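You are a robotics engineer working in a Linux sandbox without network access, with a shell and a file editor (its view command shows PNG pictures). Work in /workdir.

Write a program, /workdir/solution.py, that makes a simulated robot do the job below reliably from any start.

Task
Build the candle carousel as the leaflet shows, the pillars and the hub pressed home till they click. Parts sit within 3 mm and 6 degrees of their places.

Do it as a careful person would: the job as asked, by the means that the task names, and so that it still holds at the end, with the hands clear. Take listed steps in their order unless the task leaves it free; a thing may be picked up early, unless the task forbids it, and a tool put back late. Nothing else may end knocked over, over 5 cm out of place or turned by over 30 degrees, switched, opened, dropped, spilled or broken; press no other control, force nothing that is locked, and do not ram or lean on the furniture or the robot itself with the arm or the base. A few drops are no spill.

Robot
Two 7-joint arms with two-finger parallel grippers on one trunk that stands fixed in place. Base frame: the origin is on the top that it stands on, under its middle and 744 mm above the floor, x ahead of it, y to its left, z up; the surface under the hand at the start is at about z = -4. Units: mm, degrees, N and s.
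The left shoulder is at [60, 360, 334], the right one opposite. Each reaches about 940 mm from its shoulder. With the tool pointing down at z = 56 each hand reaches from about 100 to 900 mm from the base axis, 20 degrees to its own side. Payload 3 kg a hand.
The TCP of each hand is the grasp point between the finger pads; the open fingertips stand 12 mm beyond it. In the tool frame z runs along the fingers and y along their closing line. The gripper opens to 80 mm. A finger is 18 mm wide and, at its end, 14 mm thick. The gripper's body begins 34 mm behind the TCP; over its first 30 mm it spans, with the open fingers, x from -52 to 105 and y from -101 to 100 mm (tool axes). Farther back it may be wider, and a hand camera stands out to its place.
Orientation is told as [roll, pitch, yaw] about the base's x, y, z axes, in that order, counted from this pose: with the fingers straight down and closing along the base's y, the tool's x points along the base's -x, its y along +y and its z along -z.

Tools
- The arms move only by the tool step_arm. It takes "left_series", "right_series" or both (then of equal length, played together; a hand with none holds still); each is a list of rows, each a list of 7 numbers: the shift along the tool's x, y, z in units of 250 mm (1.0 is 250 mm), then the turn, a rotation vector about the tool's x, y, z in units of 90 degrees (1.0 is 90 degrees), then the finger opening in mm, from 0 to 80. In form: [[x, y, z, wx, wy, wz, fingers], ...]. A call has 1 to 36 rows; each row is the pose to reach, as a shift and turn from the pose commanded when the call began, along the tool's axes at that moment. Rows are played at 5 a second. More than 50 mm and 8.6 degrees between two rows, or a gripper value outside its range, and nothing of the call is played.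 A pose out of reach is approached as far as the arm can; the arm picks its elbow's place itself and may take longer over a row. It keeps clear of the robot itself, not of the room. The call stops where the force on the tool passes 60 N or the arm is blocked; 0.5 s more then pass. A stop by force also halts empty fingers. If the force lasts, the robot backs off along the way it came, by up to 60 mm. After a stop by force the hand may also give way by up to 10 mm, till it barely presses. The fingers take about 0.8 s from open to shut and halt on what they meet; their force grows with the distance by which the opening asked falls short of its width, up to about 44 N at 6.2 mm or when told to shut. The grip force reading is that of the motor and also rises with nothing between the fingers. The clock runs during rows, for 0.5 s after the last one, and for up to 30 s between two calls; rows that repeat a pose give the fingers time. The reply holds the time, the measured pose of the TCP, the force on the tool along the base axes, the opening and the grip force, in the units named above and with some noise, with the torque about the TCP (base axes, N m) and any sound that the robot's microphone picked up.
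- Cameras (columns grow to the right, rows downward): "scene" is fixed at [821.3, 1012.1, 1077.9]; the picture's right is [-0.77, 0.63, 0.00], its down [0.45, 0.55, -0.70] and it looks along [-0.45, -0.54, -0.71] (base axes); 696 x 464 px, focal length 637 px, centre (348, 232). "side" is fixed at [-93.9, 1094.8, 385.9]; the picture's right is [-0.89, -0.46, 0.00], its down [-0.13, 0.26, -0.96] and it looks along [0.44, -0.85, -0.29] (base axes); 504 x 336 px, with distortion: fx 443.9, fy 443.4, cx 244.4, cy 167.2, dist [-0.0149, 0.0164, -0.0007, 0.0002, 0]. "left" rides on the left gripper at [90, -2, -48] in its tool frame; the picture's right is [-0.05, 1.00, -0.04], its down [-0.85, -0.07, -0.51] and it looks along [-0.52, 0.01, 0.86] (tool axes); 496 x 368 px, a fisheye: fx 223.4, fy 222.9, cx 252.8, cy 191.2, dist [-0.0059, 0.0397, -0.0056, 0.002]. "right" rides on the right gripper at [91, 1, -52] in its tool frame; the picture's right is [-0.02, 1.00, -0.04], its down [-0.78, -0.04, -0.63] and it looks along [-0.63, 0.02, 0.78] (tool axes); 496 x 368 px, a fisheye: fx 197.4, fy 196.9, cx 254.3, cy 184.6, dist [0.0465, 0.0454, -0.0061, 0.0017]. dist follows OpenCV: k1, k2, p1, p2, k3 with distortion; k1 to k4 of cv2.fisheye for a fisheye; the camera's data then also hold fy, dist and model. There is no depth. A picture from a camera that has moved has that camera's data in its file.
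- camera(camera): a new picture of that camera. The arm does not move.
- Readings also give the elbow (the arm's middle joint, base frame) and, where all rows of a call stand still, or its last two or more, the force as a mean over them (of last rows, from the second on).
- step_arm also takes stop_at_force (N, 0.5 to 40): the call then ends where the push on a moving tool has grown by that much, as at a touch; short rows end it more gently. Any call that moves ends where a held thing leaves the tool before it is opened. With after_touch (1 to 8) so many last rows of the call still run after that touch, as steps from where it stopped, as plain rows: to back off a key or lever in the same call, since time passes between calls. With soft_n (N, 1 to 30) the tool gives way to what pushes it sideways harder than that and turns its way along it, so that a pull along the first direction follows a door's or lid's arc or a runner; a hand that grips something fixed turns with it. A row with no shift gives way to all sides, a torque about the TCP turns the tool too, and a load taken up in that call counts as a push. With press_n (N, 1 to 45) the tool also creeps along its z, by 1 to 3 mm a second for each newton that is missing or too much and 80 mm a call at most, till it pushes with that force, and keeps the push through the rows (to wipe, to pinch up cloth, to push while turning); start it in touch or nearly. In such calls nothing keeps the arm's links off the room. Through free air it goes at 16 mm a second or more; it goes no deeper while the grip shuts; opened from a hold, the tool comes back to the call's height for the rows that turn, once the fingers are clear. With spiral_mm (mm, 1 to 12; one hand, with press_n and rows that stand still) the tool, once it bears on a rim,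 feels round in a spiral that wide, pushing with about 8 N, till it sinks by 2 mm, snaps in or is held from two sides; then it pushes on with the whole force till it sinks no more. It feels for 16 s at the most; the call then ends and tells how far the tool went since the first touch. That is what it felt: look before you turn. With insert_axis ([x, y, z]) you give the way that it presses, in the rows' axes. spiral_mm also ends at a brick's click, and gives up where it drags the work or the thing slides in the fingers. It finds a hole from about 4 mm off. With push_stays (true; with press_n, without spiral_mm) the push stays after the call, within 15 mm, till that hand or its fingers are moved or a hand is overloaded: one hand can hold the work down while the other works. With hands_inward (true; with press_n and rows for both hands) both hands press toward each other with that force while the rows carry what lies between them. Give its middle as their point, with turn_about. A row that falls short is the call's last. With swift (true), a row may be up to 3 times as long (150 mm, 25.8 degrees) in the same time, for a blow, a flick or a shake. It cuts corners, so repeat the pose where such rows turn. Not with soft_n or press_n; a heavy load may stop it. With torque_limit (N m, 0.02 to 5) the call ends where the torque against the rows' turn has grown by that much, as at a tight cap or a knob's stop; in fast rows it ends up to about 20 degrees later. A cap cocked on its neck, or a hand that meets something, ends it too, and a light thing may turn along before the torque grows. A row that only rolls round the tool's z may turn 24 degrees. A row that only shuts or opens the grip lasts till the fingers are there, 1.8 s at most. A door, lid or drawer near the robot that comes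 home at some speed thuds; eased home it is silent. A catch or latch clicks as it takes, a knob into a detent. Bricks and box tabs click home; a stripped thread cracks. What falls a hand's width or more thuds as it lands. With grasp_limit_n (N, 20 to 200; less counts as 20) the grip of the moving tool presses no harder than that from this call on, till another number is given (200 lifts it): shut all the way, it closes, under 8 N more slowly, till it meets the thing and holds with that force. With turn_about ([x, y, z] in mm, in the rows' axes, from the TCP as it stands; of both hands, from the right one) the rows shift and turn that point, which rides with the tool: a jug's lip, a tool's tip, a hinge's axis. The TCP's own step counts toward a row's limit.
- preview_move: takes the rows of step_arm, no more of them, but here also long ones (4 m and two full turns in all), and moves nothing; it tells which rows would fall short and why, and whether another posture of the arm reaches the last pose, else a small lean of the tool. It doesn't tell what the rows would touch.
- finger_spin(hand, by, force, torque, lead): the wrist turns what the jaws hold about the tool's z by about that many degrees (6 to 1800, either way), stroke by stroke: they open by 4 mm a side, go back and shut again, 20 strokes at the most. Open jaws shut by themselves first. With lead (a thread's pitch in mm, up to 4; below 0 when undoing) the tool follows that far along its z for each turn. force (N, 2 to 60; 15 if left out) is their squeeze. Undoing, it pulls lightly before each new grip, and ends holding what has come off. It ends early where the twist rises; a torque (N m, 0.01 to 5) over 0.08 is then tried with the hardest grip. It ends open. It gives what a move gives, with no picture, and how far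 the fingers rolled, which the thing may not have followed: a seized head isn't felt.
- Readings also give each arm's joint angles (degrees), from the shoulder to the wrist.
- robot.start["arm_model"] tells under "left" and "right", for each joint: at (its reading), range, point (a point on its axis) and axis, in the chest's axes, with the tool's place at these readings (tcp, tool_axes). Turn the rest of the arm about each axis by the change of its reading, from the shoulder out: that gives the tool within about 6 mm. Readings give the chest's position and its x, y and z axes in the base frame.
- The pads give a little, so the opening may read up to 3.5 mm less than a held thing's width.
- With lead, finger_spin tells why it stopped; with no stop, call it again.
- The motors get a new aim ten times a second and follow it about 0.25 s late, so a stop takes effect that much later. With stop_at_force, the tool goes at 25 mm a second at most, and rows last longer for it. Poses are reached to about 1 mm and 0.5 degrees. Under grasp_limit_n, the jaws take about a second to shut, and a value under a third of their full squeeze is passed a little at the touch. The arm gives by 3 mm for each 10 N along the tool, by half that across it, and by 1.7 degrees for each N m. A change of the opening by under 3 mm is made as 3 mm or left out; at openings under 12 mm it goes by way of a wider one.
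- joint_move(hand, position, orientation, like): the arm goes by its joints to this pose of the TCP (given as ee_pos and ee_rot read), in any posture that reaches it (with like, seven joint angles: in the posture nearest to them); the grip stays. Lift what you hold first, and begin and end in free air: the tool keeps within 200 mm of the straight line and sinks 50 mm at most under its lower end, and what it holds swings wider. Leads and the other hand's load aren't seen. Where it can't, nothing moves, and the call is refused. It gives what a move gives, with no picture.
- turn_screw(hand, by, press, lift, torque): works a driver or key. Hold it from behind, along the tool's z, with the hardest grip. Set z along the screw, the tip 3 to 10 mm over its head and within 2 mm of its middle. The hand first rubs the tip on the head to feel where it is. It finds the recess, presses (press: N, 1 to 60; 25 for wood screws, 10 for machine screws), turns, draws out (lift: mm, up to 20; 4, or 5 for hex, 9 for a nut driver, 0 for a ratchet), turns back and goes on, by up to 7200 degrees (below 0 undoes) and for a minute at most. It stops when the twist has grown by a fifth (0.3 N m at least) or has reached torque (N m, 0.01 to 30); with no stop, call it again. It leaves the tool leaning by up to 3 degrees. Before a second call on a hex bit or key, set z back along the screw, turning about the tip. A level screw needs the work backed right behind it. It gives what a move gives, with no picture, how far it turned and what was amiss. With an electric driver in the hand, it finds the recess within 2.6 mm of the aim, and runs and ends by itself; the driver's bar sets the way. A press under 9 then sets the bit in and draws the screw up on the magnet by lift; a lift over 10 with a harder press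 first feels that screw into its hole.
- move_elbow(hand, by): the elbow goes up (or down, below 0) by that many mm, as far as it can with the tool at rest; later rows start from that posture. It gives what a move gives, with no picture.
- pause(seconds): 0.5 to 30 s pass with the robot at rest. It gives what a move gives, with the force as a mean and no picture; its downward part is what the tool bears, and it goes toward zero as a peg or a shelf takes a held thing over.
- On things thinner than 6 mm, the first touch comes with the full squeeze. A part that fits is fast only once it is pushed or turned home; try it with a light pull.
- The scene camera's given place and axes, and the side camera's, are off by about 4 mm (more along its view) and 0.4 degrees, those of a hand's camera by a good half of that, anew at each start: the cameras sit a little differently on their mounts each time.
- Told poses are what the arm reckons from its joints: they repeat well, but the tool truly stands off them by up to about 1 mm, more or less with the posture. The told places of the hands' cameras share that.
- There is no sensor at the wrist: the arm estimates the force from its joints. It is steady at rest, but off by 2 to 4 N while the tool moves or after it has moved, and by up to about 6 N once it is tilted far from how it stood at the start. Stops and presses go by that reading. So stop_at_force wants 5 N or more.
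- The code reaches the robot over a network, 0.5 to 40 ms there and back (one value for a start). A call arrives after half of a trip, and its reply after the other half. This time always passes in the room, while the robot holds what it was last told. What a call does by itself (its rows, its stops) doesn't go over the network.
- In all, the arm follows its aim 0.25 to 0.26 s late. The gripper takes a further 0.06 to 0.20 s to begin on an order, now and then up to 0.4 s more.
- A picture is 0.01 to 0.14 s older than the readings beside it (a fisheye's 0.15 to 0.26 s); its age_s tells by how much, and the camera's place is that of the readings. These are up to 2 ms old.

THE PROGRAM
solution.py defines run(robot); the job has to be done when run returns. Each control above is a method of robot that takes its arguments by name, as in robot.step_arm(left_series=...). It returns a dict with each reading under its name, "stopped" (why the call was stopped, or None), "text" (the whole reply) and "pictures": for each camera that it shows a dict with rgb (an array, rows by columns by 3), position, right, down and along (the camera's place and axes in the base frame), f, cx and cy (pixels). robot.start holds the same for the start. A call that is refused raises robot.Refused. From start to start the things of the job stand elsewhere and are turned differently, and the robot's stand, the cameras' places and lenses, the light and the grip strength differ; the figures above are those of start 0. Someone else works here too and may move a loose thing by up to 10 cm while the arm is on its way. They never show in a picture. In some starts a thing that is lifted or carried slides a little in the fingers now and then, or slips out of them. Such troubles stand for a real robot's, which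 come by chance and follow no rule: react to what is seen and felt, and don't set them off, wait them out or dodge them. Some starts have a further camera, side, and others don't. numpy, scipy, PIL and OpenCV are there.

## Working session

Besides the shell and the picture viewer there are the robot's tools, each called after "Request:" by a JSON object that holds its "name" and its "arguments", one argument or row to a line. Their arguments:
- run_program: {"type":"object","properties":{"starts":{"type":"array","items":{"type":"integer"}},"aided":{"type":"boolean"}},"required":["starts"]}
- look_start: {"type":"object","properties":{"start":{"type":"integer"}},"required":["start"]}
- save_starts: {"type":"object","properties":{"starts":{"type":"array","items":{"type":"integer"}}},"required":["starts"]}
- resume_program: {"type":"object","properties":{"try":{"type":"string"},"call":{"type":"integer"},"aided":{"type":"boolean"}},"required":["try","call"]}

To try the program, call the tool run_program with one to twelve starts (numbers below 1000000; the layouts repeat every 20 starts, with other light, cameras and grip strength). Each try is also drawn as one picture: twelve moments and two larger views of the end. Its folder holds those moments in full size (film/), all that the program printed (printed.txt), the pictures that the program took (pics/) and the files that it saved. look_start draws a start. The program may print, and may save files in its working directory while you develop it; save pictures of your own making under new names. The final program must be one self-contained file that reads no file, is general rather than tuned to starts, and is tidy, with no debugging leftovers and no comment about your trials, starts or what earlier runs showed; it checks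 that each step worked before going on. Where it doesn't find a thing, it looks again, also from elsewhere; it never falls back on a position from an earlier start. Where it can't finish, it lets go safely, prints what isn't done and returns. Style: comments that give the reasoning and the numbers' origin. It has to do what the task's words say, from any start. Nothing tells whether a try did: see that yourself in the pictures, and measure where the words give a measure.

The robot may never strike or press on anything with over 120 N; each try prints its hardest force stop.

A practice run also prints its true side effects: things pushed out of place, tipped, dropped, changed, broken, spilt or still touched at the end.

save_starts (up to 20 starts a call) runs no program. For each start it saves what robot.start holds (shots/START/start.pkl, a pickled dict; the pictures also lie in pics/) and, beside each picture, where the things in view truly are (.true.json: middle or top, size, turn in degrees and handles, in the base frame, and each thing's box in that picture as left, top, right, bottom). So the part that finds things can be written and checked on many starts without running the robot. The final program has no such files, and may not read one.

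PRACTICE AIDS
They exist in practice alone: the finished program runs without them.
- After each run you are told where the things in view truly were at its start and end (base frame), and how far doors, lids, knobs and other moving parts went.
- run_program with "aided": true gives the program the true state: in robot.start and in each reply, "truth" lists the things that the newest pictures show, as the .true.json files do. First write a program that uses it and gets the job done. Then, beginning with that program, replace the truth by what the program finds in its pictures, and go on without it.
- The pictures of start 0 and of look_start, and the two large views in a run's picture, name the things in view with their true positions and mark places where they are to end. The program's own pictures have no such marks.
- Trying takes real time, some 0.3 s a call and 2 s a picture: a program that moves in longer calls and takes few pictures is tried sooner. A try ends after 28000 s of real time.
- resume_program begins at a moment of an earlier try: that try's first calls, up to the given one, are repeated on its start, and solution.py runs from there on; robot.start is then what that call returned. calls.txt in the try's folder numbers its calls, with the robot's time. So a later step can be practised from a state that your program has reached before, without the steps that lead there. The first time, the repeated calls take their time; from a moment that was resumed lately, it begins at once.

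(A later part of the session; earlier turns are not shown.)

Request:
{"name": "run_program", "arguments": {
  "starts": [84,85,86,87,88,89,90,91,92,93,94,95]
}}

```text
start 84: the program ran to its end; ended at 1125 s after 961 calls; force stops 0; side effects: none; picture: runs/054_start84/film.png
truly, at the start (base frame, mm): carousel base middle [349.0, -104.0, 18.0], turned -53.0 degrees; spindle middle [510.0, 121.0, 102.0], turned -94.0 degrees; carousel disc middle [329.0, 153.0, 18.0], turned -173.0 degrees; fir tree middle [362.0, 276.0, 31.0], turned 59.0 degrees; toadstool middle [313.0, 224.0, 24.0], turned -159.0 degrees; wooden bell middle [303.0, 300.0, 25.0], turned 143.0 degrees; three-armed crown middle [437.0, -325.0, 19.0], turned 143.0 degrees; vane middle [219.0, -475.0, 25.0], turned -105.0 degrees; vane middle [264.0, -488.0, 25.0], turned -105.0 degrees; vane middle [309.0, -500.0, 25.0], turned -105.0 degrees; vane middle [354.0, -512.0, 25.0], turned -105.0 degrees; vane middle [399.0, -524.0, 25.0], turned -105.0 degrees; vane middle [444.0, -537.0, 25.0], turned -105.0 degrees; small red candle middle [428.0, 260.0, 36.0], turned -94.0 degrees; small red candle middle [425.0, 215.0, 36.0], turned 123.0 degrees; small red candle middle [437.0, 147.0, 36.0], turned 17.0 degrees
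truly, at the end (base frame, mm): carousel base middle [348.0, -103.0, 18.0], turned -54.0 degrees; spindle middle [348.0, -103.0, 118.0], turned -125.0 degrees; carousel disc middle [348.0, -103.0, 61.0], turned -171.0 degrees; fir tree middle [343.0, -70.0, 80.0], turned 169.0 degrees; toadstool middle [322.0, -123.0, 74.0], turned 54.0 degrees; wooden bell middle [378.0, -115.0, 75.0], turned -175.0 degrees; three-armed crown middle [362.0, -92.0, 184.0], turned 36.0 degrees; vane middle [384.0, -150.0, 241.0], turned -53.0 degrees; vane middle [288.0, -109.0, 240.0], turned -173.0 degrees; vane middle [324.0, -157.0, 240.0], turned -113.0 degrees; vane middle [311.0, -53.0, 240.0], turned 127.0 degrees; vane middle [407.0, -94.0, 240.0], turned 7.0 degrees; vane middle [371.0, -46.0, 240.0], turned 67.0 degrees; small red candle middle [288.0, -147.0, 52.0], turned -121.0 degrees; small red candle middle [416.0, -133.0, 52.0], turned -179.0 degrees; small red candle middle [341.0, -28.0, 52.0], turned 160.0 degrees

start 85: the program ran to its end; ended at 1101 s after 936 calls; force stops 0; side effects: none; picture: runs/054_start85/film.png
truly, at the start (base frame, mm): carousel base middle [355.0, -36.0, 16.0], turned -109.0 degrees; spindle middle [470.0, 148.0, 101.0], turned -96.0 degrees; carousel disc middle [282.0, 203.0, 15.0], turned 4.0 degrees; fir tree middle [327.0, 305.0, 28.0], turned 1.0 degrees; toadstool middle [251.0, 288.0, 22.0], turned -153.0 degrees; wooden bell middle [244.0, 371.0, 23.0], turned -140.0 degrees; three-armed crown middle [403.0, -296.0, 20.0], turned -96.0 degrees; vane middle [199.0, -390.0, 22.0], turned -103.0 degrees; vane middle [245.0, -401.0, 23.0], turned -103.0 degrees; vane middle [291.0, -411.0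, 22.0], turned -103.0 degrees; vane middle [337.0, -422.0, 22.0], turned -103.0 degrees; vane middle [383.0, -433.0, 22.0], turned -103.0 degrees; vane middle [428.0, -444.0, 23.0], turned -103.0 degrees; small red candle middle [395.0, 294.0, 34.0], turned 71.0 degrees; small red candle middle [390.0, 249.0, 34.0], turned 83.0 degrees; small red candle middle [374.0, 177.0, 34.0], turned 5.0 degrees
truly, at the end (base frame, mm): carousel base middle [356.0, -36.0, 16.0], turned -109.0 degrees; spindle middle [356.0, -36.0, 117.0], turned -122.0 degrees; carousel disc middle [356.0, -36.0, 60.0], turned 131.0 degrees; fir tree middle [381.0, -14.0, 78.0], turned 157.0 degrees; toadstool middle [325.0, -25.0, 72.0], turned 7.0 degrees; wooden bell middle [362.0, -69.0, 73.0], turned 130.0 degrees; three-armed crown middle [342.0, -47.0, 184.0], turned -139.0 degrees; vane middle [396.0, -81.0, 241.0], turned -48.0 degrees; vane middle [316.0, 11.0, 240.0], turned 132.0 degrees; vane middle [296.0, -47.0, 241.0], turned -168.0 degrees; vane middle [416.0, -23.0, 240.0], turned 12.0 degrees; vane middle [375.0, 23.0, 240.0], turned 72.0 degrees; vane middle [336.0, -93.0, 241.0], turned -108.0 degrees; small red candle middle [370.0, -111.0, 50.0], turned 160.0 degrees; small red candle middle [285.0, -12.0, 50.0], turned -19.0 degrees; small red candle middle [413.0, 13.0, 50.0], turned -147.0 degrees

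start 86: the program ran to its end; ended at 1116 s after 970 calls; force stops 0; side effects: none; picture: runs/054_start86/film.png
truly, at the start (base frame, mm): carousel base middle [302.0, 40.0, 18.0], turned -74.0 degrees; spindle middle [467.0, 223.0, 104.0], turned -90.0 degrees; carousel disc middle [261.0, 242.0, 17.0], turned 22.0 degrees; fir tree middle [307.0, 369.0, 31.0], turned -128.0 degrees; toadstool middle [247.0, 323.0, 24.0], turned -1.0 degrees; wooden bell middle [223.0, 421.0, 25.0], turned 6.0 degrees; three-armed crown middle [354.0, -256.0, 22.0], turned -67.0 degrees; vane middle [248.0, -459.0, 24.0], turned -69.0 degrees; vane middle [293.0, -441.0, 24.0], turned -69.0 degrees; vane middle [337.0, -424.0, 24.0], turned -69.0 degrees; vane middle [382.0, -406.0, 24.0], turned -69.0 degrees; vane middle [427.0, -389.0, 25.0], turned -69.0 degrees; vane middle [472.0, -372.0, 24.0], turned -69.0 degrees; small red candle middle [346.0, 367.0, 36.0], turned -148.0 degrees; small red candle middle [372.0, 314.0, 36.0], turned -140.0 degrees; small red candle middle [372.0, 268.0, 36.0], turned 19.0 degrees
truly, at the end (base frame, mm): carousel base middle [302.0, 40.0, 18.0], turned -74.0 degrees; spindle middle [303.0, 40.0, 121.0], turned -125.0 degrees; carousel disc middle [302.0, 40.0, 62.0], turned 47.0 degrees; fir tree middle [327.0, 17.0, 81.0], turned -133.0 degrees; toadstool middle [309.0, 72.0, 75.0], turned 39.0 degrees; wooden bell middle [270.0, 30.0, 76.0], turned -126.0 degrees; three-armed crown middle [320.0, 45.0, 189.0], turned 16.0 degrees; vane middle [261.0, -4.0, 247.0], turned -134.0 degrees; vane middle [321.0, -19.0, 247.0], turned -74.0 degrees; vane middle [244.0, 56.0, 247.0], turned 166.0 degrees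; vane middle [347.0, 86.0, 246.0], turned 46.0 degrees; vane middle [364.0, 25.0, 246.0], turned -14.0 degrees; vane middle [287.0, 100.0, 247.0], turned 106.0 degrees; small red candle middle [321.0, 114.0, 52.0], turned -71.0 degrees; small red candle middle [229.0, 18.0, 52.0], turned 175.0 degrees; small red candle middle [358.0, -14.0, 52.0], turned 24.0 degrees

start 87: the program ran to its end; ended at 1116 s after 951 calls; force stops 0; side effects: none; picture: runs/054_start87/film.png
truly, at the start (base frame, mm): carousel base middle [397.0, -70.0, 21.0], turned -80.0 degrees; spindle middle [419.0, 125.0, 105.0], turned -101.0 degrees; carousel disc middle [225.0, 180.0, 20.0], turned -114.0 degrees; fir tree middle [287.0, 284.0, 33.0], turned 80.0 degrees; toadstool middle [203.0, 252.0, 26.0], turned -99.0 degrees; wooden bell middle [236.0, 333.0, 27.0], turned 6.0 degrees; three-armed crown middle [398.0, -365.0, 25.0], turned 114.0 degrees; vane middle [224.0, -525.0, 27.0], turned -97.0 degrees; vane middle [271.0, -531.0, 27.0], turned -97.0 degrees; vane middle [318.0, -537.0, 27.0], turned -97.0 degrees; vane middle [364.0, -542.0, 27.0], turned -97.0 degrees; vane middle [411.0, -548.0, 27.0], turned -97.0 degrees; vane middle [458.0, -554.0, 27.0], turned -97.0 degrees; small red candle middle [353.0, 275.0, 38.0], turned 106.0 degrees; small red candle middle [345.0, 230.0, 38.0], turned -170.0 degrees; small red candle middle [336.0, 186.0, 38.0], turned 95.0 degrees
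truly, at the end (base frame, mm): carousel base middle [396.0, -69.0, 21.0], turned -79.0 degrees; spindle middle [397.0, -69.0, 121.0], turned -123.0 degrees; carousel disc middle [396.0, -69.0, 64.0], turned 43.0 degrees; fir tree middle [419.0, -93.0, 83.0], turned 112.0 degrees; toadstool middle [406.0, -37.0, 76.0], turned -50.0 degrees; wooden bell middle [364.0, -76.0, 77.0], turned -168.0 degrees; three-armed crown middle [385.0, -55.0, 188.0], turned 131.0 degrees; vane middle [351.0, -108.0, 245.0], turned -139.0 degrees; vane middle [340.0, -47.0, 245.0], turned 161.0 degrees; vane middle [409.0, -128.0, 245.0], turned -79.0 degrees; vane middle [444.0, -28.0, 244.0], turned 41.0 degrees; vane middle [455.0, -88.0, 245.0], turned -19.0 degrees; vane middle [386.0, -8.0, 245.0], turned 101.0 degrees; small red candle middle [323.0, -83.0, 54.0], turned 68.0 degrees; small red candle middle [446.0, -126.0, 54.0], turned -64.0 degrees; small red candle middle [421.0, 2.0, 54.0], turned -76.0 degrees

start 88: the program ran to its end; ended at 1056 s after 914 calls; force stops 0; side effects: none; picture: runs/054_start88/film.png
truly, at the start (base frame, mm): carousel base middle [394.0, -54.0, 16.0], turned -122.0 degrees; spindle middle [473.0, 208.0, 105.0], turned -91.0 degrees; carousel disc middle [278.0, 226.0, 15.0], turned -3.0 degrees; fir tree middle [278.0, 390.0, 29.0], turned -32.0 degrees; toadstool middle [248.0, 428.0, 22.0], turned -21.0 degrees; wooden bell middle [220.0, 338.0, 23.0], turned -2.0 degrees; three-armed crown middle [423.0, -290.0, 20.0], turned 86.0 degrees; vane middle [227.0, -424.0, 23.0], turned -92.0 degrees; vane middle [276.0, -426.0, 23.0], turned -92.0 degrees; vane middle [326.0, -428.0, 23.0], turned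 -92.0 degrees; vane middle [375.0, -430.0, 23.0], turned -92.0 degrees; vane middle [424.0, -433.0, 23.0], turned -92.0 degrees; vane middle [474.0, -435.0, 23.0], turned -92.0 degrees; small red candle middle [361.0, 364.0, 35.0], turned 73.0 degrees; small red candle middle [362.0, 306.0, 35.0], turned -15.0 degrees; small red candle middle [383.0, 260.0, 35.0], turned 161.0 degrees
truly, at the end (base frame, mm): carousel base middle [394.0, -51.0, 16.0], turned -123.0 degrees; spindle middle [394.0, -51.0, 122.0], turned -123.0 degrees; carousel disc middle [394.0, -51.0, 62.0], turned 112.0 degrees; fir tree middle [425.0, -38.0, 81.0], turned -58.0 degrees; toadstool middle [366.0, -30.0, 75.0], turned -10.0 degrees; wooden bell middle [389.0, -86.0, 76.0], turned -94.0 degrees; three-armed crown middle [410.0, -61.0, 192.0], turned -33.0 degrees; vane middle [423.0, -108.0, 251.0], turned -64.0 degrees; vane middle [367.0, 7.0, 251.0], turned 116.0 degrees; vane middle [331.0, -46.0, 252.0], turned 176.0 degrees; vane middle [459.0, -55.0, 251.0], turned -4.0 degrees; vane middle [359.0, -103.0, 252.0], turned -124.0 degrees; vane middle [431.0, 2.0, 251.0], turned 56.0 degrees; small red candle middle [328.0, -9.0, 52.0], turned -77.0 degrees; small red candle middle [390.0, -130.0, 52.0], turned -121.0 degrees; small red candle middle [464.0, -15.0, 52.0], turned 176.0 degrees

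start 89: the program ran to its end; ended at 1108 s after 949 calls; force stops 0; side effects: none; picture: runs/054_start89/film.png
truly, at the start (base frame, mm): carousel base middle [339.0, -43.0, 13.0], turned -60.0 degrees; spindle middle [474.0, 172.0, 95.0], turned -91.0 degrees; carousel disc middle [284.0, 208.0, 12.0], turned -82.0 degrees; fir tree middle [271.0, 367.0, 25.0], turned -176.0 degrees; toadstool middle [321.0, 306.0, 18.0], turned -83.0 degrees; wooden bell middle [256.0, 294.0, 19.0], turned -165.0 degrees; three-armed crown middle [420.0, -312.0, 18.0], turned -16.0 degrees; vane middle [262.0, -435.0, 19.0], turned -97.0 degrees; vane middle [308.0, -440.0, 19.0], turned -97.0 degrees; vane middle [354.0, -446.0, 19.0], turned -97.0 degrees; vane middle [400.0, -451.0, 19.0], turned -97.0 degrees; vane middle [446.0, -457.0, 19.0], turned -97.0 degrees; vane middle [492.0, -463.0, 19.0], turned -97.0 degrees; small red candle middle [386.0, 309.0, 30.0], turned 173.0 degrees; small red candle middle [385.0, 265.0, 30.0], turned 119.0 degrees; small red candle middle [404.0, 217.0, 30.0], turned -32.0 degrees
truly, at the end (base frame, mm): carousel base middle [338.0, -43.0, 13.0], turned -60.0 degrees; spindle middle [339.0, -43.0, 111.0], turned -123.0 degrees; carousel disc middle [339.0, -43.0, 55.0], turned -178.0 degrees; fir tree middle [338.0, -11.0, 74.0], turned -126.0 degrees; toadstool middle [311.0, -60.0, 67.0], turned -118.0 degrees; wooden bell middle [368.0, -58.0, 68.0], turned 173.0 degrees; three-armed crown middle [354.0, -34.0, 177.0], turned 30.0 degrees; vane middle [280.0, -42.0, 233.0], turned 179.0 degrees; vane middle [369.0, -95.0, 232.0], turned -61.0 degrees; vane middle [400.0, -43.0, 232.0],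 turned -1.0 degrees; vane middle [310.0, 9.0, 233.0], turned 120.0 degrees; vane middle [370.0, 9.0, 232.0], turned 59.0 degrees; vane middle [309.0, -94.0, 233.0], turned -121.0 degrees; small red candle middle [275.0, -80.0, 46.0], turned 141.0 degrees; small red candle middle [403.0, -80.0, 46.0], turned -173.0 degrees; small red candle middle [338.0, 31.0, 46.0], turned 118.0 degrees

start 90: the program ran to its end; ended at 1251 s after 1026 calls; force stops 0; side effects: none; picture: runs/054_start90/film.png
truly, at the start (base frame, mm): carousel base middle [304.0, 3.0, 22.0], turned -102.0 degrees; spindle middle [503.0, 184.0, 105.0], turned -91.0 degrees; carousel disc middle [291.0, 208.0, 21.0], turned -113.0 degrees; fir tree middle [261.0, 391.0, 34.0], turned -72.0 degrees; toadstool middle [252.0, 279.0, 27.0], turned -51.0 degrees; wooden bell middle [308.0, 352.0, 28.0], turned 100.0 degrees; three-armed crown middle [369.0, -236.0, 25.0], turned 66.0 degrees; vane middle [222.0, -424.0, 28.0], turned -82.0 degrees; vane middle [269.0, -418.0, 28.0], turned -82.0 degrees; vane middle [315.0, -411.0, 28.0], turned -82.0 degrees; vane middle [361.0, -405.0, 28.0], turned -82.0 degrees; vane middle [408.0, -399.0, 28.0], turned -82.0 degrees; vane middle [454.0, -393.0, 28.0], turned -82.0 degrees; small red candle middle [412.0, 322.0, 39.0], turned 175.0 degrees; small red candle middle [412.0, 277.0, 39.0], turned -1.0 degrees; small red candle middle [411.0, 232.0, 39.0], turned -91.0 degrees
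truly, at the end (base frame, mm): carousel base middle [305.0, 3.0, 22.0], turned -102.0 degrees; spindle middle [305.0, 4.0, 121.0], turned -122.0 degrees; carousel disc middle [305.0, 4.0, 65.0], turned -101.0 degrees; fir tree middle [273.0, 10.0, 84.0], turned 91.0 degrees; toadstool middle [315.0, -27.0, 77.0], turned -39.0 degrees; wooden bell middle [326.0, 29.0, 78.0], turned 154.0 degrees; three-armed crown middle [300.0, 20.0, 188.0], turned 108.0 degrees; vane middle [294.0, -55.0, 245.0], turned -101.0 degrees; vane middle [318.0, 64.0, 244.0], turned 79.0 degrees; vane middle [351.0, -35.0, 244.0], turned -41.0 degrees; vane middle [260.0, 44.0, 244.0], turned 139.0 degrees; vane middle [248.0, -15.0, 245.0], turned -161.0 degrees; vane middle [363.0, 24.0, 244.0], turned 19.0 degrees; small red candle middle [355.0, 59.0, 55.0], turned 103.0 degrees; small red candle middle [231.0, 19.0, 55.0], turned -61.0 degrees; small red candle middle [328.0, -69.0, 55.0], turned -55.0 degrees

start 91: the program ran to its end; ended at 1187 s after 996 calls; force stops 0; side effects: none; picture: runs/054_start91/film.png
truly, at the start (base frame, mm): carousel base middle [292.0, 6.0, 19.0], turned -56.0 degrees; spindle middle [450.0, 230.0, 103.0], turned -84.0 degrees; carousel disc middle [238.0, 236.0, 18.0], turned 77.0 degrees; fir tree middle [194.0, 299.0, 31.0], turned 100.0 degrees; toadstool middle [242.0, 348.0, 25.0], turned 46.0 degrees; wooden bell middle [210.0, 407.0, 26.0], turned 171.0 degrees; three-armed crown middle [462.0, -297.0, 22.0], turned 91.0 degrees; vane middle [266.0, -424.0, 25.0], turned -92.0 degrees; vane middle [313.0, -426.0, 25.0], turned -92.0 degrees; vane middle [360.0, -428.0, 25.0], turned -92.0 degrees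; vane middle [407.0, -430.0, 25.0], turned -92.0 degrees; vane middle [453.0, -432.0, 25.0], turned -92.0 degrees; vane middle [500.0, -433.0, 25.0], turned -92.0 degrees; small red candle middle [345.0, 350.0, 37.0], turned 69.0 degrees; small red candle middle [350.0, 305.0, 37.0], turned -65.0 degrees; small red candle middle [354.0, 261.0, 37.0], turned -138.0 degrees
truly, at the end (base frame, mm): carousel base middle [292.0, 8.0, 19.0], turned -56.0 degrees; spindle middle [292.0, 8.0, 119.0], turned -123.0 degrees; carousel disc middle [292.0, 8.0, 62.0], turned 64.0 degrees; fir tree middle [321.0, -7.0, 81.0], turned 138.0 degrees; toadstool middle [290.0, 41.0, 74.0], turned 122.0 degrees; wooden bell middle [264.0, -10.0, 76.0], turned 20.0 degrees; three-armed crown middle [277.0, 16.0, 185.0], turned 154.0 degrees; vane middle [263.0, -44.0, 242.0], turned -119.0 degrees; vane middle [324.0, -42.0, 242.0], turned -59.0 degrees; vane middle [321.0, 62.0, 241.0], turned 61.0 degrees; vane middle [232.0, 8.0, 242.0], turned -179.0 degrees; vane middle [353.0, 11.0, 241.0], turned 1.0 degrees; vane middle [261.0, 61.0, 241.0], turned 121.0 degrees; small red candle middle [230.0, -34.0, 52.0], turned -41.0 degrees; small red candle middle [359.0, -25.0, 52.0], turned -21.0 degrees; small red candle middle [287.0, 82.0, 52.0], turned 53.0 degrees

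start 92: the program ran to its end; ended at 1116 s after 935 calls; force stops 0; side effects: none; picture: runs/054_start92/film.png
truly, at the start (base frame, mm): carousel base middle [340.0, -46.0, 14.0], turned -105.0 degrees; spindle middle [455.0, 209.0, 97.0], turned -92.0 degrees; carousel disc middle [268.0, 227.0, 13.0], turned 75.0 degrees; fir tree middle [216.0, 346.0, 26.0], turned -178.0 degrees; toadstool middle [272.0, 355.0, 19.0], turned 136.0 degrees; wooden bell middle [236.0, 411.0, 20.0], turned -92.0 degrees; three-armed crown middle [373.0, -224.0, 9.0], turned -168.0 degrees; vane middle [274.0, -478.0, 20.0], turned -76.0 degrees; vane middle [320.0, -467.0, 20.0], turned -76.0 degrees; vane middle [365.0, -456.0, 20.0], turned -76.0 degrees; vane middle [410.0, -445.0, 20.0], turned -76.0 degrees; vane middle [455.0, -434.0, 20.0], turned -76.0 degrees; vane middle [500.0, -422.0, 20.0], turned -76.0 degrees; small red candle middle [369.0, 348.0, 31.0], turned -92.0 degrees; small red candle middle [367.0, 303.0, 31.0], turned -179.0 degrees; small red candle middle [365.0, 259.0, 31.0], turned -164.0 degrees
truly, at the end (base frame, mm): carousel base middle [341.0, -46.0, 14.0], turned -105.0 degrees; spindle middle [341.0, -45.0, 113.0], turned -132.0 degrees; carousel disc middle [341.0, -45.0, 56.0], turned 141.0 degrees; fir tree middle [361.0, -20.0, 75.0], turned -61.0 degrees; toadstool middle [309.0, -40.0, 69.0], turned -17.0 degrees; wooden bell middle [353.0, -76.0, 69.0], turned -175.0 degrees; three-armed crown middle [329.0, -57.0, 179.0], turned -135.0 degrees; vane middle [328.0, -103.0, 235.0], turned -104.0 degrees; vane middle [284.0, -62.0, 235.0], turned -164.0 degrees; vane middle [386.0, -87.0, 234.0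], turned -44.0 degrees; vane middle [356.0, 14.0, 234.0], turned 76.0 degrees; vane middle [299.0, -4.0, 235.0], turned 136.0 degrees; vane middle [400.0, -28.0, 234.0], turned 16.0 degrees; small red candle middle [360.0, -117.0, 47.0], turned -9.0 degrees; small red candle middle [393.0, 7.0, 47.0], turned 7.0 degrees; small red candle middle [268.0, -27.0, 47.0], turned 108.0 degrees

start 93: the program ran to its end; ended at 1059 s after 934 calls; force stops 0; side effects: none; picture: runs/054_start93/film.png
truly, at the start (base frame, mm): carousel base middle [367.0, -132.0, 19.0], turned -113.0 degrees; spindle middle [423.0, 56.0, 104.0], turned -78.0 degrees; carousel disc middle [235.0, 46.0, 18.0], turned 117.0 degrees; fir tree middle [173.0, 127.0, 31.0], turned 102.0 degrees; toadstool middle [209.0, 152.0, 24.0], turned 52.0 degrees; wooden bell middle [175.0, 182.0, 25.0], turned 57.0 degrees; three-armed crown middle [446.0, -398.0, 23.0], turned -78.0 degrees; vane middle [293.0, -557.0, 25.0], turned -78.0 degrees; vane middle [340.0, -548.0, 25.0], turned -78.0 degrees; vane middle [387.0, -538.0, 25.0], turned -78.0 degrees; vane middle [434.0, -528.0, 25.0], turned -78.0 degrees; vane middle [480.0, -519.0, 25.0], turned -78.0 degrees; vane middle [527.0, -509.0, 25.0], turned -78.0 degrees; small red candle middle [307.0, 174.0, 36.0], turned -61.0 degrees; small red candle middle [293.0, 135.0, 36.0], turned -26.0 degrees; small red candle middle [300.0, 96.0, 36.0], turned 157.0 degrees
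truly, at the end (base frame, mm): carousel base middle [367.0, -132.0, 19.0], turned -113.0 degrees; spindle middle [368.0, -132.0, 120.0], turned -95.0 degrees; carousel disc middle [367.0, -132.0, 62.0], turned -112.0 degrees; fir tree middle [336.0, -119.0, 82.0], turned 176.0 degrees; toadstool middle [372.0, -165.0, 75.0], turned -24.0 degrees; wooden bell middle [394.0, -111.0, 76.0], turned 71.0 degrees; three-armed crown middle [354.0, -143.0, 188.0], turned -143.0 degrees; vane middle [330.0, -84.0, 246.0], turned 129.0 degrees; vane middle [407.0, -181.0, 245.0], turned -51.0 degrees; vane middle [307.0, -142.0, 246.0], turned -171.0 degrees; vane middle [430.0, -123.0, 245.0], turned 9.0 degrees; vane middle [391.0, -75.0, 245.0], turned 69.0 degrees; vane middle [346.0, -190.0, 246.0], turned -111.0 degrees; small red candle middle [297.0, -102.0, 52.0], turned -157.0 degrees; small red candle middle [377.0, -208.0, 52.0], turned 58.0 degrees; small red candle middle [428.0, -86.0, 52.0], turned -70.0 degrees

start 94: the program ran to its end; ended at 1151 s after 967 calls; force stops 0; side effects: none; picture: runs/054_start94/film.png
truly, at the start (base frame, mm): carousel base middle [349.0, -38.0, 13.0], turned -86.0 degrees; spindle middle [510.0, 226.0, 96.0], turned -77.0 degrees; carousel disc middle [294.0, 220.0, 12.0], turned -123.0 degrees; fir tree middle [285.0, 343.0, 25.0], turned 160.0 degrees; toadstool middle [242.0, 274.0, 19.0], turned -125.0 degrees; wooden bell middle [226.0, 366.0, 19.0], turned -66.0 degrees; three-armed crown middle [426.0, -322.0, 15.0], turned -19.0 degrees; vane middle [246.0, -479.0, 19.0], turned -88.0 degrees; vane middle [293.0, -478.0, 19.0], turned -88.0 degrees; vane middle [339.0, -477.0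, 19.0], turned -88.0 degrees; vane middle [386.0, -475.0, 19.0], turned -88.0 degrees; vane middle [433.0, -474.0, 19.0], turned -88.0 degrees; vane middle [479.0, -473.0, 19.0], turned -88.0 degrees; small red candle middle [390.0, 337.0, 30.0], turned 175.0 degrees; small red candle middle [400.0, 294.0, 30.0], turned 170.0 degrees; small red candle middle [410.0, 250.0, 30.0], turned 176.0 degrees
truly, at the end (base frame, mm): carousel base middle [353.0, -36.0, 13.0], turned -87.0 degrees; spindle middle [353.0, -36.0, 112.0], turned -124.0 degrees; carousel disc middle [353.0, -36.0, 56.0], turned 139.0 degrees; fir tree middle [375.0, -11.0, 74.0], turned -115.0 degrees; toadstool middle [321.0, -30.0, 68.0], turned 57.0 degrees; wooden bell middle [364.0, -67.0, 69.0], turned -108.0 degrees; three-armed crown middle [371.0, -35.0, 179.0], turned 3.0 degrees; vane middle [355.0, -96.0, 235.0], turned -89.0 degrees; vane middle [302.0, -6.0, 235.0], turned 151.0 degrees; vane middle [302.0, -66.0, 235.0], turned -149.0 degrees; vane middle [407.0, -65.0, 234.0], turned -29.0 degrees; vane middle [406.0, -4.0, 234.0], turned 31.0 degrees; vane middle [354.0, 25.0, 234.0], turned 91.0 degrees; small red candle middle [386.0, 31.0, 46.0], turned 37.0 degrees; small red candle middle [279.0, -41.0, 46.0], turned 123.0 degrees; small red candle middle [394.0, -99.0, 46.0], turned 166.0 degrees

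start 95: the program ran to its end; ended at 1167 s after 992 calls; force stops 0; side effects: none; picture: runs/054_start95/film.png
truly, at the start (base frame, mm): carousel base middle [385.0, -126.0, 15.0], turned -84.0 degrees; spindle middle [459.0, 130.0, 104.0], turned -81.0 degrees; carousel disc middle [269.0, 118.0, 14.0], turned 146.0 degrees; fir tree middle [243.0, 257.0, 28.0], turned -55.0 degrees; toadstool middle [180.0, 206.0, 21.0], turned -123.0 degrees; wooden bell middle [199.0, 282.0, 22.0], turned 157.0 degrees; three-armed crown middle [438.0, -361.0, 19.0], turned 49.0 degrees; vane middle [269.0, -537.0, 22.0], turned -86.0 degrees; vane middle [319.0, -533.0, 22.0], turned -86.0 degrees; vane middle [368.0, -530.0, 22.0], turned -86.0 degrees; vane middle [417.0, -526.0, 22.0], turned -86.0 degrees; vane middle [467.0, -523.0, 22.0], turned -86.0 degrees; vane middle [516.0, -519.0, 22.0], turned -86.0 degrees; small red candle middle [345.0, 258.0, 34.0], turned -114.0 degrees; small red candle middle [353.0, 211.0, 34.0], turned -98.0 degrees; small red candle middle [368.0, 136.0, 34.0], turned -129.0 degrees
truly, at the end (base frame, mm): carousel base middle [385.0, -127.0, 15.0], turned -84.0 degrees; spindle middle [385.0, -127.0, 121.0], turned -101.0 degrees; carousel disc middle [385.0, -127.0, 61.0], turned 154.0 degrees; fir tree middle [400.0, -96.0, 80.0], turned 15.0 degrees; toadstool middle [351.0, -129.0, 74.0], turned 31.0 degrees; wooden bell middle [405.0, -156.0, 75.0], turned -37.0 degrees; three-armed crown middle [375.0, -112.0, 191.0], turned 126.0 degrees; vane middle [392.0, -189.0, 251.0], turned -84.0 degrees; vane middle [328.0, -99.0, 251.0], turned 156.0 degrees; vane middle [444.0, -152.0, 251.0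], turned -24.0 degrees; vane middle [438.0, -88.0, 250.0], turned 36.0 degrees; vane middle [380.0, -62.0, 250.0], turned 96.0 degrees; vane middle [334.0, -163.0, 251.0], turned -144.0 degrees; small red candle middle [432.0, -191.0, 51.0], turned -12.0 degrees; small red candle middle [307.0, -136.0, 51.0], turned -129.0 degrees; small red candle middle [418.0, -55.0, 51.0], turned 23.0 degrees
```

```bash
cd /workdir && dev/sum.sh 054 14 130 | grep -v "RETURNED\|!! side" ; for d in runs/054_*; do echo -n "$(grep -c "heard: snap" $d/printed.txt) "; done
```

```text
== 054_start84
[961 1125s] !! The carousel is built.
== 054_start85
[936 1101s] !! The carousel is built.
== 054_start86
[476 580s] !! pillar: the pillar left the fingers
[970 1116s] !! The carousel is built.
== 054_start87
[213 292s] !! check toadstool agr 0.64 n 47 in seat [ 0. 0. -0.] lean 0.3 yaw -24.0 
[951 1116s] !! The carousel is built.
== 054_start88
[914 1056s] !! The carousel is built.
== 054_start89
[949 1108s] !! The carousel is built.
== 054_start90
[1026 1251s] !! The carousel is built.
== 054_start91
[373 481s] !! candle: joint_move was refused: it found no way there; nothing moved
[428 550s] !! the pillar is not where it was
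[440 568s] !! pillar: something was moved
[996 1187s] !! The carousel is built.
== 054_start92
[935 1116s] !! The carousel is built.
== 054_start93
[934 1059s] !! The carousel is built.
== 054_start94
[967 1151s] !! The carousel is built.
== 054_start95
[196 270s] !! toadstool: the fingers touched something on their way down
[992 1167s] !! The carousel is built.
4 4 4 4 4 4 4 4 4 4 4 4 
```

```bash
cd /workdir && dev/pp.sh 054_start86 455 560 170 | head -36; echo; dev/pp.sh 054_start95 180 225 170
```

```text
[457 560s] check pillar agr 0.91 n 116 in seat [0.4 0. 0.2] lean 0.2 yaw 36.0 
[457 560s] PICK pillar left [442. 337. 144.] yaw -72 tilt -0 cost 0.7 q [ 3. -17. 0. 158. 0. 39. -69.] cpu 79
[462 566s] sight pillar agr 0.91 n 62 d [-0.6 0.5 0.2] rot [ 0. 0. -0.] 
[464 570s] feel miss [-0.8 0.4 -0.6] dF [1.6 0.7 1. ]
[466 571s] sight pillar agr 0.94 n 157 d [-0.2 -0.1 0. ] rot [-0. 0.1 -0. ] 
[474 578s] rack pillar [ 1.78 1415. ]
[474 578s] width 16.4 exp 15.4
[474 578s] PLACE pillar left [370. 60. 163.] yaw -32 tilt 0 cost 0.1 q [ 44. -8. -0. 149. 1. 39. 11.] cpu 79
[475 579s] >> step_arm stopped in row 3 (left hand): the held thing left the tool; the commanded pose is now the measured one []
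[476 580s] !! pillar: the pillar left the fingers
[482 587s] search pillar {} [('[439. 336.5 1. ] lean 1.4 yaw -0.0', 0.98)] 0.1s
[482 587s] PICK pillar left [441. 369. 144.] yaw 60 tilt 0 cost 0.5 q [ -1. -17. 0. 158. 0. 39. 59.] cpu 80
[486 591s] sight pillar agr 0.93 n 81 d [ 0.1 -0.2 0.2] rot [-0.2 -0.1 0. ] 
[488 594s] feel miss [-0. -0.2 -0. ] dF [ 0.8 -1.1 -0.3]
[490 595s] sight pillar agr 0.94 n 224 d [-0.3 -0.3 0.2] rot [-0.1 0. -0. ] 
[498 602s] rack pillar [ 1.88 1391. ]
[498 602s] width 16.7 exp 15.4
[498 602s] PLACE pillar left [370. 60. 162.] yaw -32 tilt -0 cost 0.1 q [ 44. -8. -0. 150. 0. 38. 12.] cpu 81
[503 608s] held pillar agr 0.97 n 147 tcp [-0.1 0.2 -0. ] rot [ 0.2 -0.4 -0. ] foot [-1. -0.3 -0. ] w 16.7 
[509 612s] held pillar agr 0.97 n 147 tcp [ 0.1 -0. -0. ] rot [ 0. -0. -0.] foot [ 0. -0.1 -0. ] w 16.7 
[514 619s] feel miss [ 0.3 -0.2 2.8] dF [-0.2 -1.1 1.5]
[516 620s] >> step_arm None ['heard: snap']
[517 621s] press [(0.0, 1), (-0.1, 7), (-1.6, 13), (-1.4, 2)] [-0.4 0.3 -1.4] [ 1. -2.3 1.9]
[521 624s] check pillar agr 0.91 n 114 in seat [-0. -0.1 -0.1] lean 0.1 yaw -108.0 
[521 624s] PICK pillar left [439. 333. 144.] yaw 0 tilt -0 cost 0.0 q [ 4. -17. -0. 158. -2. 39. 6.] cpu 83
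[526 630s] sight pillar agr 0.69 n 80 d [-1.9 2.3 -0.5] rot [-1.4 -0.2 -0. ] 
[528 633s] feel miss [ 0.4 -0. -0.1] dF [-1.5 0.2 -0.9]
[530 634s] sight pillar agr 0.90 n 230 d [ 3.2 -0.9 0.9] rot [-0.8 0.4 -0. ] 
[536 640s] rack pillar [ 1.52 1424. ]
[536 640s] width 16.7 exp 15.4
[536 640s] PLACE pillar left [251. 89. 163.] yaw -56 tilt -0 cost 0.0 q [ 55. -26. -0. 166. -1. 39. -0.] cpu 83
[540 645s] held pillar agr 0.96 n 151 tcp [ 0. 0.1 -0.1] rot [-0.2 0.5 0. ] foot [ 1.1 0.7 -0.1] w 16.7 
[544 648s] held pillar agr 0.98 n 151 tcp [ 0. 0. -0.] rot [-0. -0. 0.] foot [-0. 0.1 -0. ] w 16.7 
[550 654s] feel miss [ 0.5 -0.6 2.3] dF [-2.8 -0.6 5.7]
[552 655s] >> step_arm None ['heard: snap']
[553 656s] press [(0.0, 6), (-0.1, 13), (-0.9, 20), (-0.9, 5)] [-0.5 0. -0.9] [1. 0.6 5.2]

[180 240s] feel miss [-0.1 -0. 0.6] dF [ 1.4 -0.2 2.7]
[185 244s] check disc agr 0.97 n 344 in seat [ 0.1 -0.1 -0.4] lean 0.2 yaw 118.7 
[185 244s] sight spindle agr 0.85 n 50 d [ 0.4 0.5 -0.1] rot [ 1.1 -1.4 -0.3] in seat [ 0.3 -0.5 -0. ] lean 0.4 yaw -36.0 
[188 260s] PICK bell left [199. 282. 43.] yaw 42 tilt 50 cost 12.8 q [ -0. 1. -9. 166. 29. 61. 8.] cpu 54
[193 266s] sight bell agr 0.93 n 42 d [ 0.7 0.7 -0.3] rot [-0. -0. -0.] 
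[195 269s] feel miss [ 9.5 8.3 11.3] dF [-0.2 0.2 1.1]
[196 270s] !! toadstool: the fingers touched something on their way down
[203 277s] search bell {} [('[199.4 281.8 -2.1] lean 0.1 yaw 0.0', 0.95)] 0.2s
[204 293s] PICK tree right [244. 257. 30.] yaw -42 tilt 25 cost 0.9 q [ 70. 34. 1. 110. 44. 34. 76.] cpu 67
[210 303s] sight tree agr 0.93 n 43 d [-1. 0.2 0.3] rot [ 0. 0. -0.] 
[212 306s] feel miss [ 0.5 -0.1 -0.2] dF [0.6 0.5 0.3]
[214 307s] sight tree agr 0.97 n 157 d [ 0.1 -0.1 1.6] rot [-0.2 -0.4 0. ] 
[217 310s] width 22.0 exp 22.6
[217 310s] PLACE tree right [399. -93. 84.] yaw 30 tilt 25 cost 8.2 q [ 37. 14. -0. 132. 4. 58. 5.] cpu 67
[222 318s] held tree agr 0.94 n 79 tcp [-0.3 -0.1 -0.1] rot [-0.3 0. -0.1] foot [-0.3 0.1 -0.1] w 22.0 
[222 318s] sight disc agr 0.99 n 424 d [ 0.7 -1.1 -0.1] rot [-0.2 -0.1 -1.1] in seat [-0.1 0.2 -0. ] lean 0.2 yaw 118.9 
 
```

```bash
cd /workdir && cat src/a_head.py src/b_geom.py src/c_kin.py | head -200; sed -n '1,/def look(/p' src/h_arm.py; sed -n '/def look_from/,$p' src/h_arm.py; awk 'length>120 {print FILENAME": "FNR": "length}' src/*.py
```

```text
"""Builds the candle carousel of the leaflet with two arms and their hand cameras."""
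import re
from collections import namedtuple
from copy import copy
from functools import cached_property
from itertools import product

import cv2
import numpy as np
from scipy import ndimage
from scipy.spatial import ConvexHull
from scipy.spatial.distance import cdist
from scipy.spatial.transform import Rotation


# ---------------------------------------------------------------------------
# Poses: 4 x 4 matrices, lengths in mm, angles in degrees
# ---------------------------------------------------------------------------
UP = np.array([0.0, 0.0, 1.0])
FINGERS_DOWN = np.diag([-1.0, 1.0, -1.0])  # the tool's axes at roll = pitch = yaw = 0


class Failed(Exception):
    """A step did not work; the text says what was seen or felt."""


class Missing(Failed):
    """A thing was sought all over the table in vain."""


class Refused(Failed):
    """The robot did not take a call."""


class Changed(Failed):
    """Things are no longer as they were planned with."""


class Slipped(Failed):
    """The part has left the fingers."""


def vec(*values):
    return np.array(values, float)


def norm(v):
    return np.linalg.norm(v, axis=-1)


def unit(v):
    return v / np.maximum(norm(v), 1e-9)[..., None]


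def wrap(angle, period=360.0):
    return (angle + period / 2) % period - period / 2


def polar(radius, angle, z=0.0):
    return vec(radius * np.cos(np.radians(angle)), radius * np.sin(np.radians(angle)), z)


def bearing(v):
    return np.degrees(np.arctan2(v[1], v[0]))


def angle_between(a, b):
    return np.degrees(np.arccos(np.clip(unit(a) @ unit(b), -1, 1)))


def turn(rotvec):
    return cv2.Rodrigues(np.radians(np.asarray(rotvec, float)))[0]


def turn_of(matrix):
    return Rotation.from_matrix(matrix).as_rotvec(degrees=True)


def turn_onto(a, b):
    """The smallest rotation that takes direction a to direction b."""
    return turn(unit(np.cross(a, b)) * angle_between(a, b))


def pose(position=(0, 0, 0), axes=None):
    T = np.eye(4)
    T[:3, 3] = position
    if axes is not None:
        T[:3, :3] = axes
    return T


def upright(position, yaw=0.0):
    return pose(position, turn(UP * yaw))


def inverse(T):
    return pose(-T[:3, :3].T @ T[:3, 3], T[:3, :3].T)


def apply(T, points):
    return np.asarray(points, float) @ T[:3, :3].T + T[:3, 3]


def shifted(T, by):
    return pose(T[:3, 3] + by, T[:3, :3])


def between(A, B, share):
    """The pose that share of the straight way from A to B."""
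    rotvec = turn_of(A[:3, :3].T @ B[:3, :3])
    return pose(A[:3, 3] + share * (B[:3, 3] - A[:3, 3]), A[:3, :3] @ turn(share * rotvec))


def lean_of(T):
    return angle_between(T[:3, 2], UP)


def tool_axes(yaw, tilt=0.0):
    """Fingers down, tilted about their closing line (above 0 the camera rises), then yawed.

    At yaw 0 the camera is on the robot's side of the fingers.
    """
    return turn(UP * yaw) @ turn((0, tilt, 0)) @ FINGERS_DOWN


class Chain:
    """An arm's kinematics, from robot.start["arm_model"]; it serves to choose postures."""

    def __init__(self, model, chest):
        self.zero = np.array(model["at"], float)
        self.low, self.high = np.array(model["range"], float).T
        self.points = apply(chest, model["point"])
        self.axes = unit(np.array(model["axis"], float) @ chest[:3, :3].T)
        tool = Rotation.from_matrix(np.array(model["tool_axes"], float).T).as_matrix()
        self.tool = chest @ pose(model["tcp"], tool)
        self.shoulder = self.points[0]

    def forward(self, joints):
        """The tool's pose, and a point on each joint's axis with that axis."""
        R, t = np.eye(3), np.zeros(3)
        points, axes = np.empty((7, 3)), np.empty((7, 3))
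        for i, change in enumerate(joints - self.zero):
            points[i], axes[i] = R @ self.points[i] + t, R @ self.axes[i]
            R = R @ turn(self.axes[i] * change)
            t = points[i] - R @ self.points[i]
        return pose(t, R) @ self.tool, points, axes

    def is_easy(self, joints):
        """Whether every joint has some degrees left; nearer to a limit the robot swings its elbow out."""
        return joints is not None and np.minimum(joints - self.low, self.high - joints).min() > 2.5

    def solve(self, goal, seed, tidying=0):
        """Joints near seed that reach goal, or None.

        For the first tidying steps the spare freedom raises the elbow (third joint to 0) and avoids limits.
        """
        joints = np.array(seed, float)
        for step in range(tidying + 30):
            T, points, axes = self.forward(joints)
            # 300 mm of shift count like one radian of turn.
            miss = np.r_[(goal[:3, 3] - T[:3, 3]) / 300, cv2.Rodrigues(goal[:3, :3] @ T[:3, :3].T)[0].ravel()]
            if step > tidying and norm(miss) < 0.002:
                return joints
            J = np.vstack([np.cross(axes, T[:3, 3] - points).T / 300, axes.T])
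            back = J.T @ np.linalg.inv(J @ J.T + 0.002 * np.eye(6))
            change = np.degrees(back @ miss)
            if step < tidying:
                wish = np.clip(joints, self.low + 20, self.high - 20) - joints
                wish[2] = -0.4 * joints[2]
                change += wish - back @ (J @ wish)
            change *= min(1.0, 25 / max(np.abs(change).max(), 1e-9))
            joints = np.clip(joints + change, self.low + 1, self.high - 1)
        return None

    def postures(self, goal):
        """The distinct elbow-up postures that reach goal, the least twisted forearm first."""
        found = []
        heading = bearing(goal[:3, 3] - 200 * goal[:3, 2] - self.shoulder) * self.axes[0, 2]
        for twist in (0, 100, -100):
            seed = vec(heading, 0, 0, 130, twist, 60, -45)
            # The last joint only rolls the tool, so its seed follows from the roll that is missing.
            T, _, axes = self.forward(seed)
            x_axis = turn_onto(goal[:3, 2], T[:3, 2]) @ goal[:3, 0]
            seed[6] += np.degrees(np.arctan2(np.cross(T[:3, 0], x_axis) @ axes[6], T[:3, 0] @ x_axis))
            joints = self.solve(goal, seed, tidying=14)
            # With a straight wrist and a twisted forearm the arm can hardly lift the tool.
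            if not self.is_easy(joints) or abs(joints[2]) > 20 or (joints[5] < 8 and abs(joints[4]) > 30):
                continue
            if all(norm(joints - other) > 40 for other in found):
                found.append(joints)
        return sorted(found, key=lambda joints: abs(joints[4]))



# ---------------------------------------------------------------------------
# An arm: its readings, its clearance from things, and moves that keep that clearance
# ---------------------------------------------------------------------------
CAMERA_POST = np.array([(20, 0, 40, 65), (-20, 0, 200, 45), (-60, 0, 360, 45)], float)  # between the shoulders
BERTH = 50  # the robot lets its arms come no closer to each other
WRIST_BERTH = 270  # nor a wrist to the other shoulder
TRAVEL_GAP = 22  # kept from everything on the way, where the path is known less well than at its ends


class Arm:
    def __init__(self, robot, name, world):
        self.robot, self.name, self.world = robot, name, world
        self.side = 1 if name == "left" else -1
        self.other = None
        self.rest = pose((240, 690 * self.side, 470), tool_axes(60 * self.side))  # out of the other arm's way
        start = robot.start
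        chest = pose(start["chest position"], np.array(start["chest axes"], float).T)
        self.chain = Chain(start["arm_model"][name], chest)
        self.read(start)
        self.opening, self.heard = 80.0, set()
        self.known_width = 0.0  # the opening when the held part was last seen
        self.camera = Camera(start["pictures"][name], self.pose)
        self.barred = np.zeros((0, 4))  # a ball round the point to which the robot found no way
        self._hands = {}

    def read(self, reply):
        axes = Rotation.from_euler("xyz", reply[self.name + "_ee_rot"], degrees=True).as_matrix()
        self.pose = pose(reply[self.name + "_ee_pos"], axes @ FINGERS_DOWN)
        self.joints = vec(*reply[self.name + "_joint angles"])
        self.force = vec(*reply[self.name + "_wrist_force"])
        self.width = reply[self.name + "_gripper_width"]

    def call(self, control, **arguments):
        try:
            reply = getattr(self.robot, control)(**arguments)
        except self.robot.Refused as refusal:
            raise Refused(f"{control} was refused: {refusal}") from None
        self.read(reply)
        self.other.read(reply)
        self.heard |= set(re.findall("[a-z]+", str(reply.get("heard", ""))))
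        holder = self.other if self.other.held else self
        thing = holder.held
        # The thinnest part, the spindle, reads 3.5 to 6 mm, and the fingers may shut on it when another part leaves.
        if thing and holder.width < (8 if thing.kind in THREADED else 2):
            thing.attach(None)
            thing.lost, thing.staged = True, False
            holder.grip(holder.known_width + 4)
            raise Slipped(f"the {thing.kind} left the fingers")
        return reply

    @property
    def held(self):
        return next((thing for thing in self.world.things if thing.parent is self), None)

    @property
    def has_slid(self):
        return self.held and abs(self.width - self.known_width) > 1

    def look(self):
    def look_from(self, choices):
        """A view from the first of these tool poses that can be reached, else None."""
        balls = self.surroundings()
        for goal in choices:
            for posture in self.chain.postures(goal)[:1] if self.room(goal, balls) > TRAVEL_GAP else []:
                route = self.is_clear(posture, balls) and self.route(self.joints, posture)
                if route:
                    self.travel(posture, route)
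                    return self.look()
        return None

    def look_past(self, distance):
        """Views from both sides of where the hand stands, past what it holds."""
        here, views = self.pose, []
        ahead = bearing(here[:3, 1]) - 90
        for side in (-1, 1):
            choices = (shifted(here, polar(distance, ahead + side * angle, up)) for up in (0, 15) for angle in (60, 90, 30))
            aside = next(filter(self.can_step, choices), None)
            if aside is not None:
                self.move(aside)
                views.append(self.look())
                self.move(here)
        return views

    def look_at(self, point, distances, turns):
        """A view of a point, from the first distance and (yaw, tilt) of the hand that can be reached, as a list."""
        ray = unit(vec(-0.4, 0, 1))  # along it, in the tool's frame, the camera looks well past the fingers
        view = self.look_from(self.viewpoint(point - far * (tool_axes(*turned) @ ray), *turned)
                              for far, turned in product(distances, turns))
        return [view] if view else []

    def look_around(self, point, distance=260.0, sides=(-50, 50)):
        """Views of a point from above, one from each side of the line from the shoulder."""
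        heading, views = bearing(point - self.chain.shoulder), []
        for side in sides:
            turns = [(heading + share * side, tilt) for share, tilt in ((1, 0), (1.7, 0), (1, 15), (0.5, 40))]
            views += self.look_at(point, distance + vec(0, 70, 150, 250), turns)
        return views

    def look_across(self, point):
        """A view from the side, under the other hand, after which this arm parks again."""
        facing = bearing(self.chain.shoulder - point)  # tilted at this yaw, the fingers point away from the shoulder
        turns = product(facing - self.side * vec(40, 70, 10, 100, -30), (80, 95, 60))
        views = self.look_at(point, (230, 290, 360), list(turns))
        self.park()
        return views
src/f_vision.py: 227: 125
src/f_vision.py: 256: 121
src/g_world.py: 70: 125
src/g_world.py: 72: 122
src/g_world.py: 147: 122
src/g_world.py: 209: 125
src/g_world.py: 245: 122
src/g_world.py: 287: 121
src/h_arm.py: 230: 122
src/h_arm.py: 312: 124
src/i_plan.py: 110: 123
src/i_plan.py: 124: 121
src/i_plan.py: 133: 121
src/i_plan.py: 244: 121
src/i_plan.py: 271: 121
```

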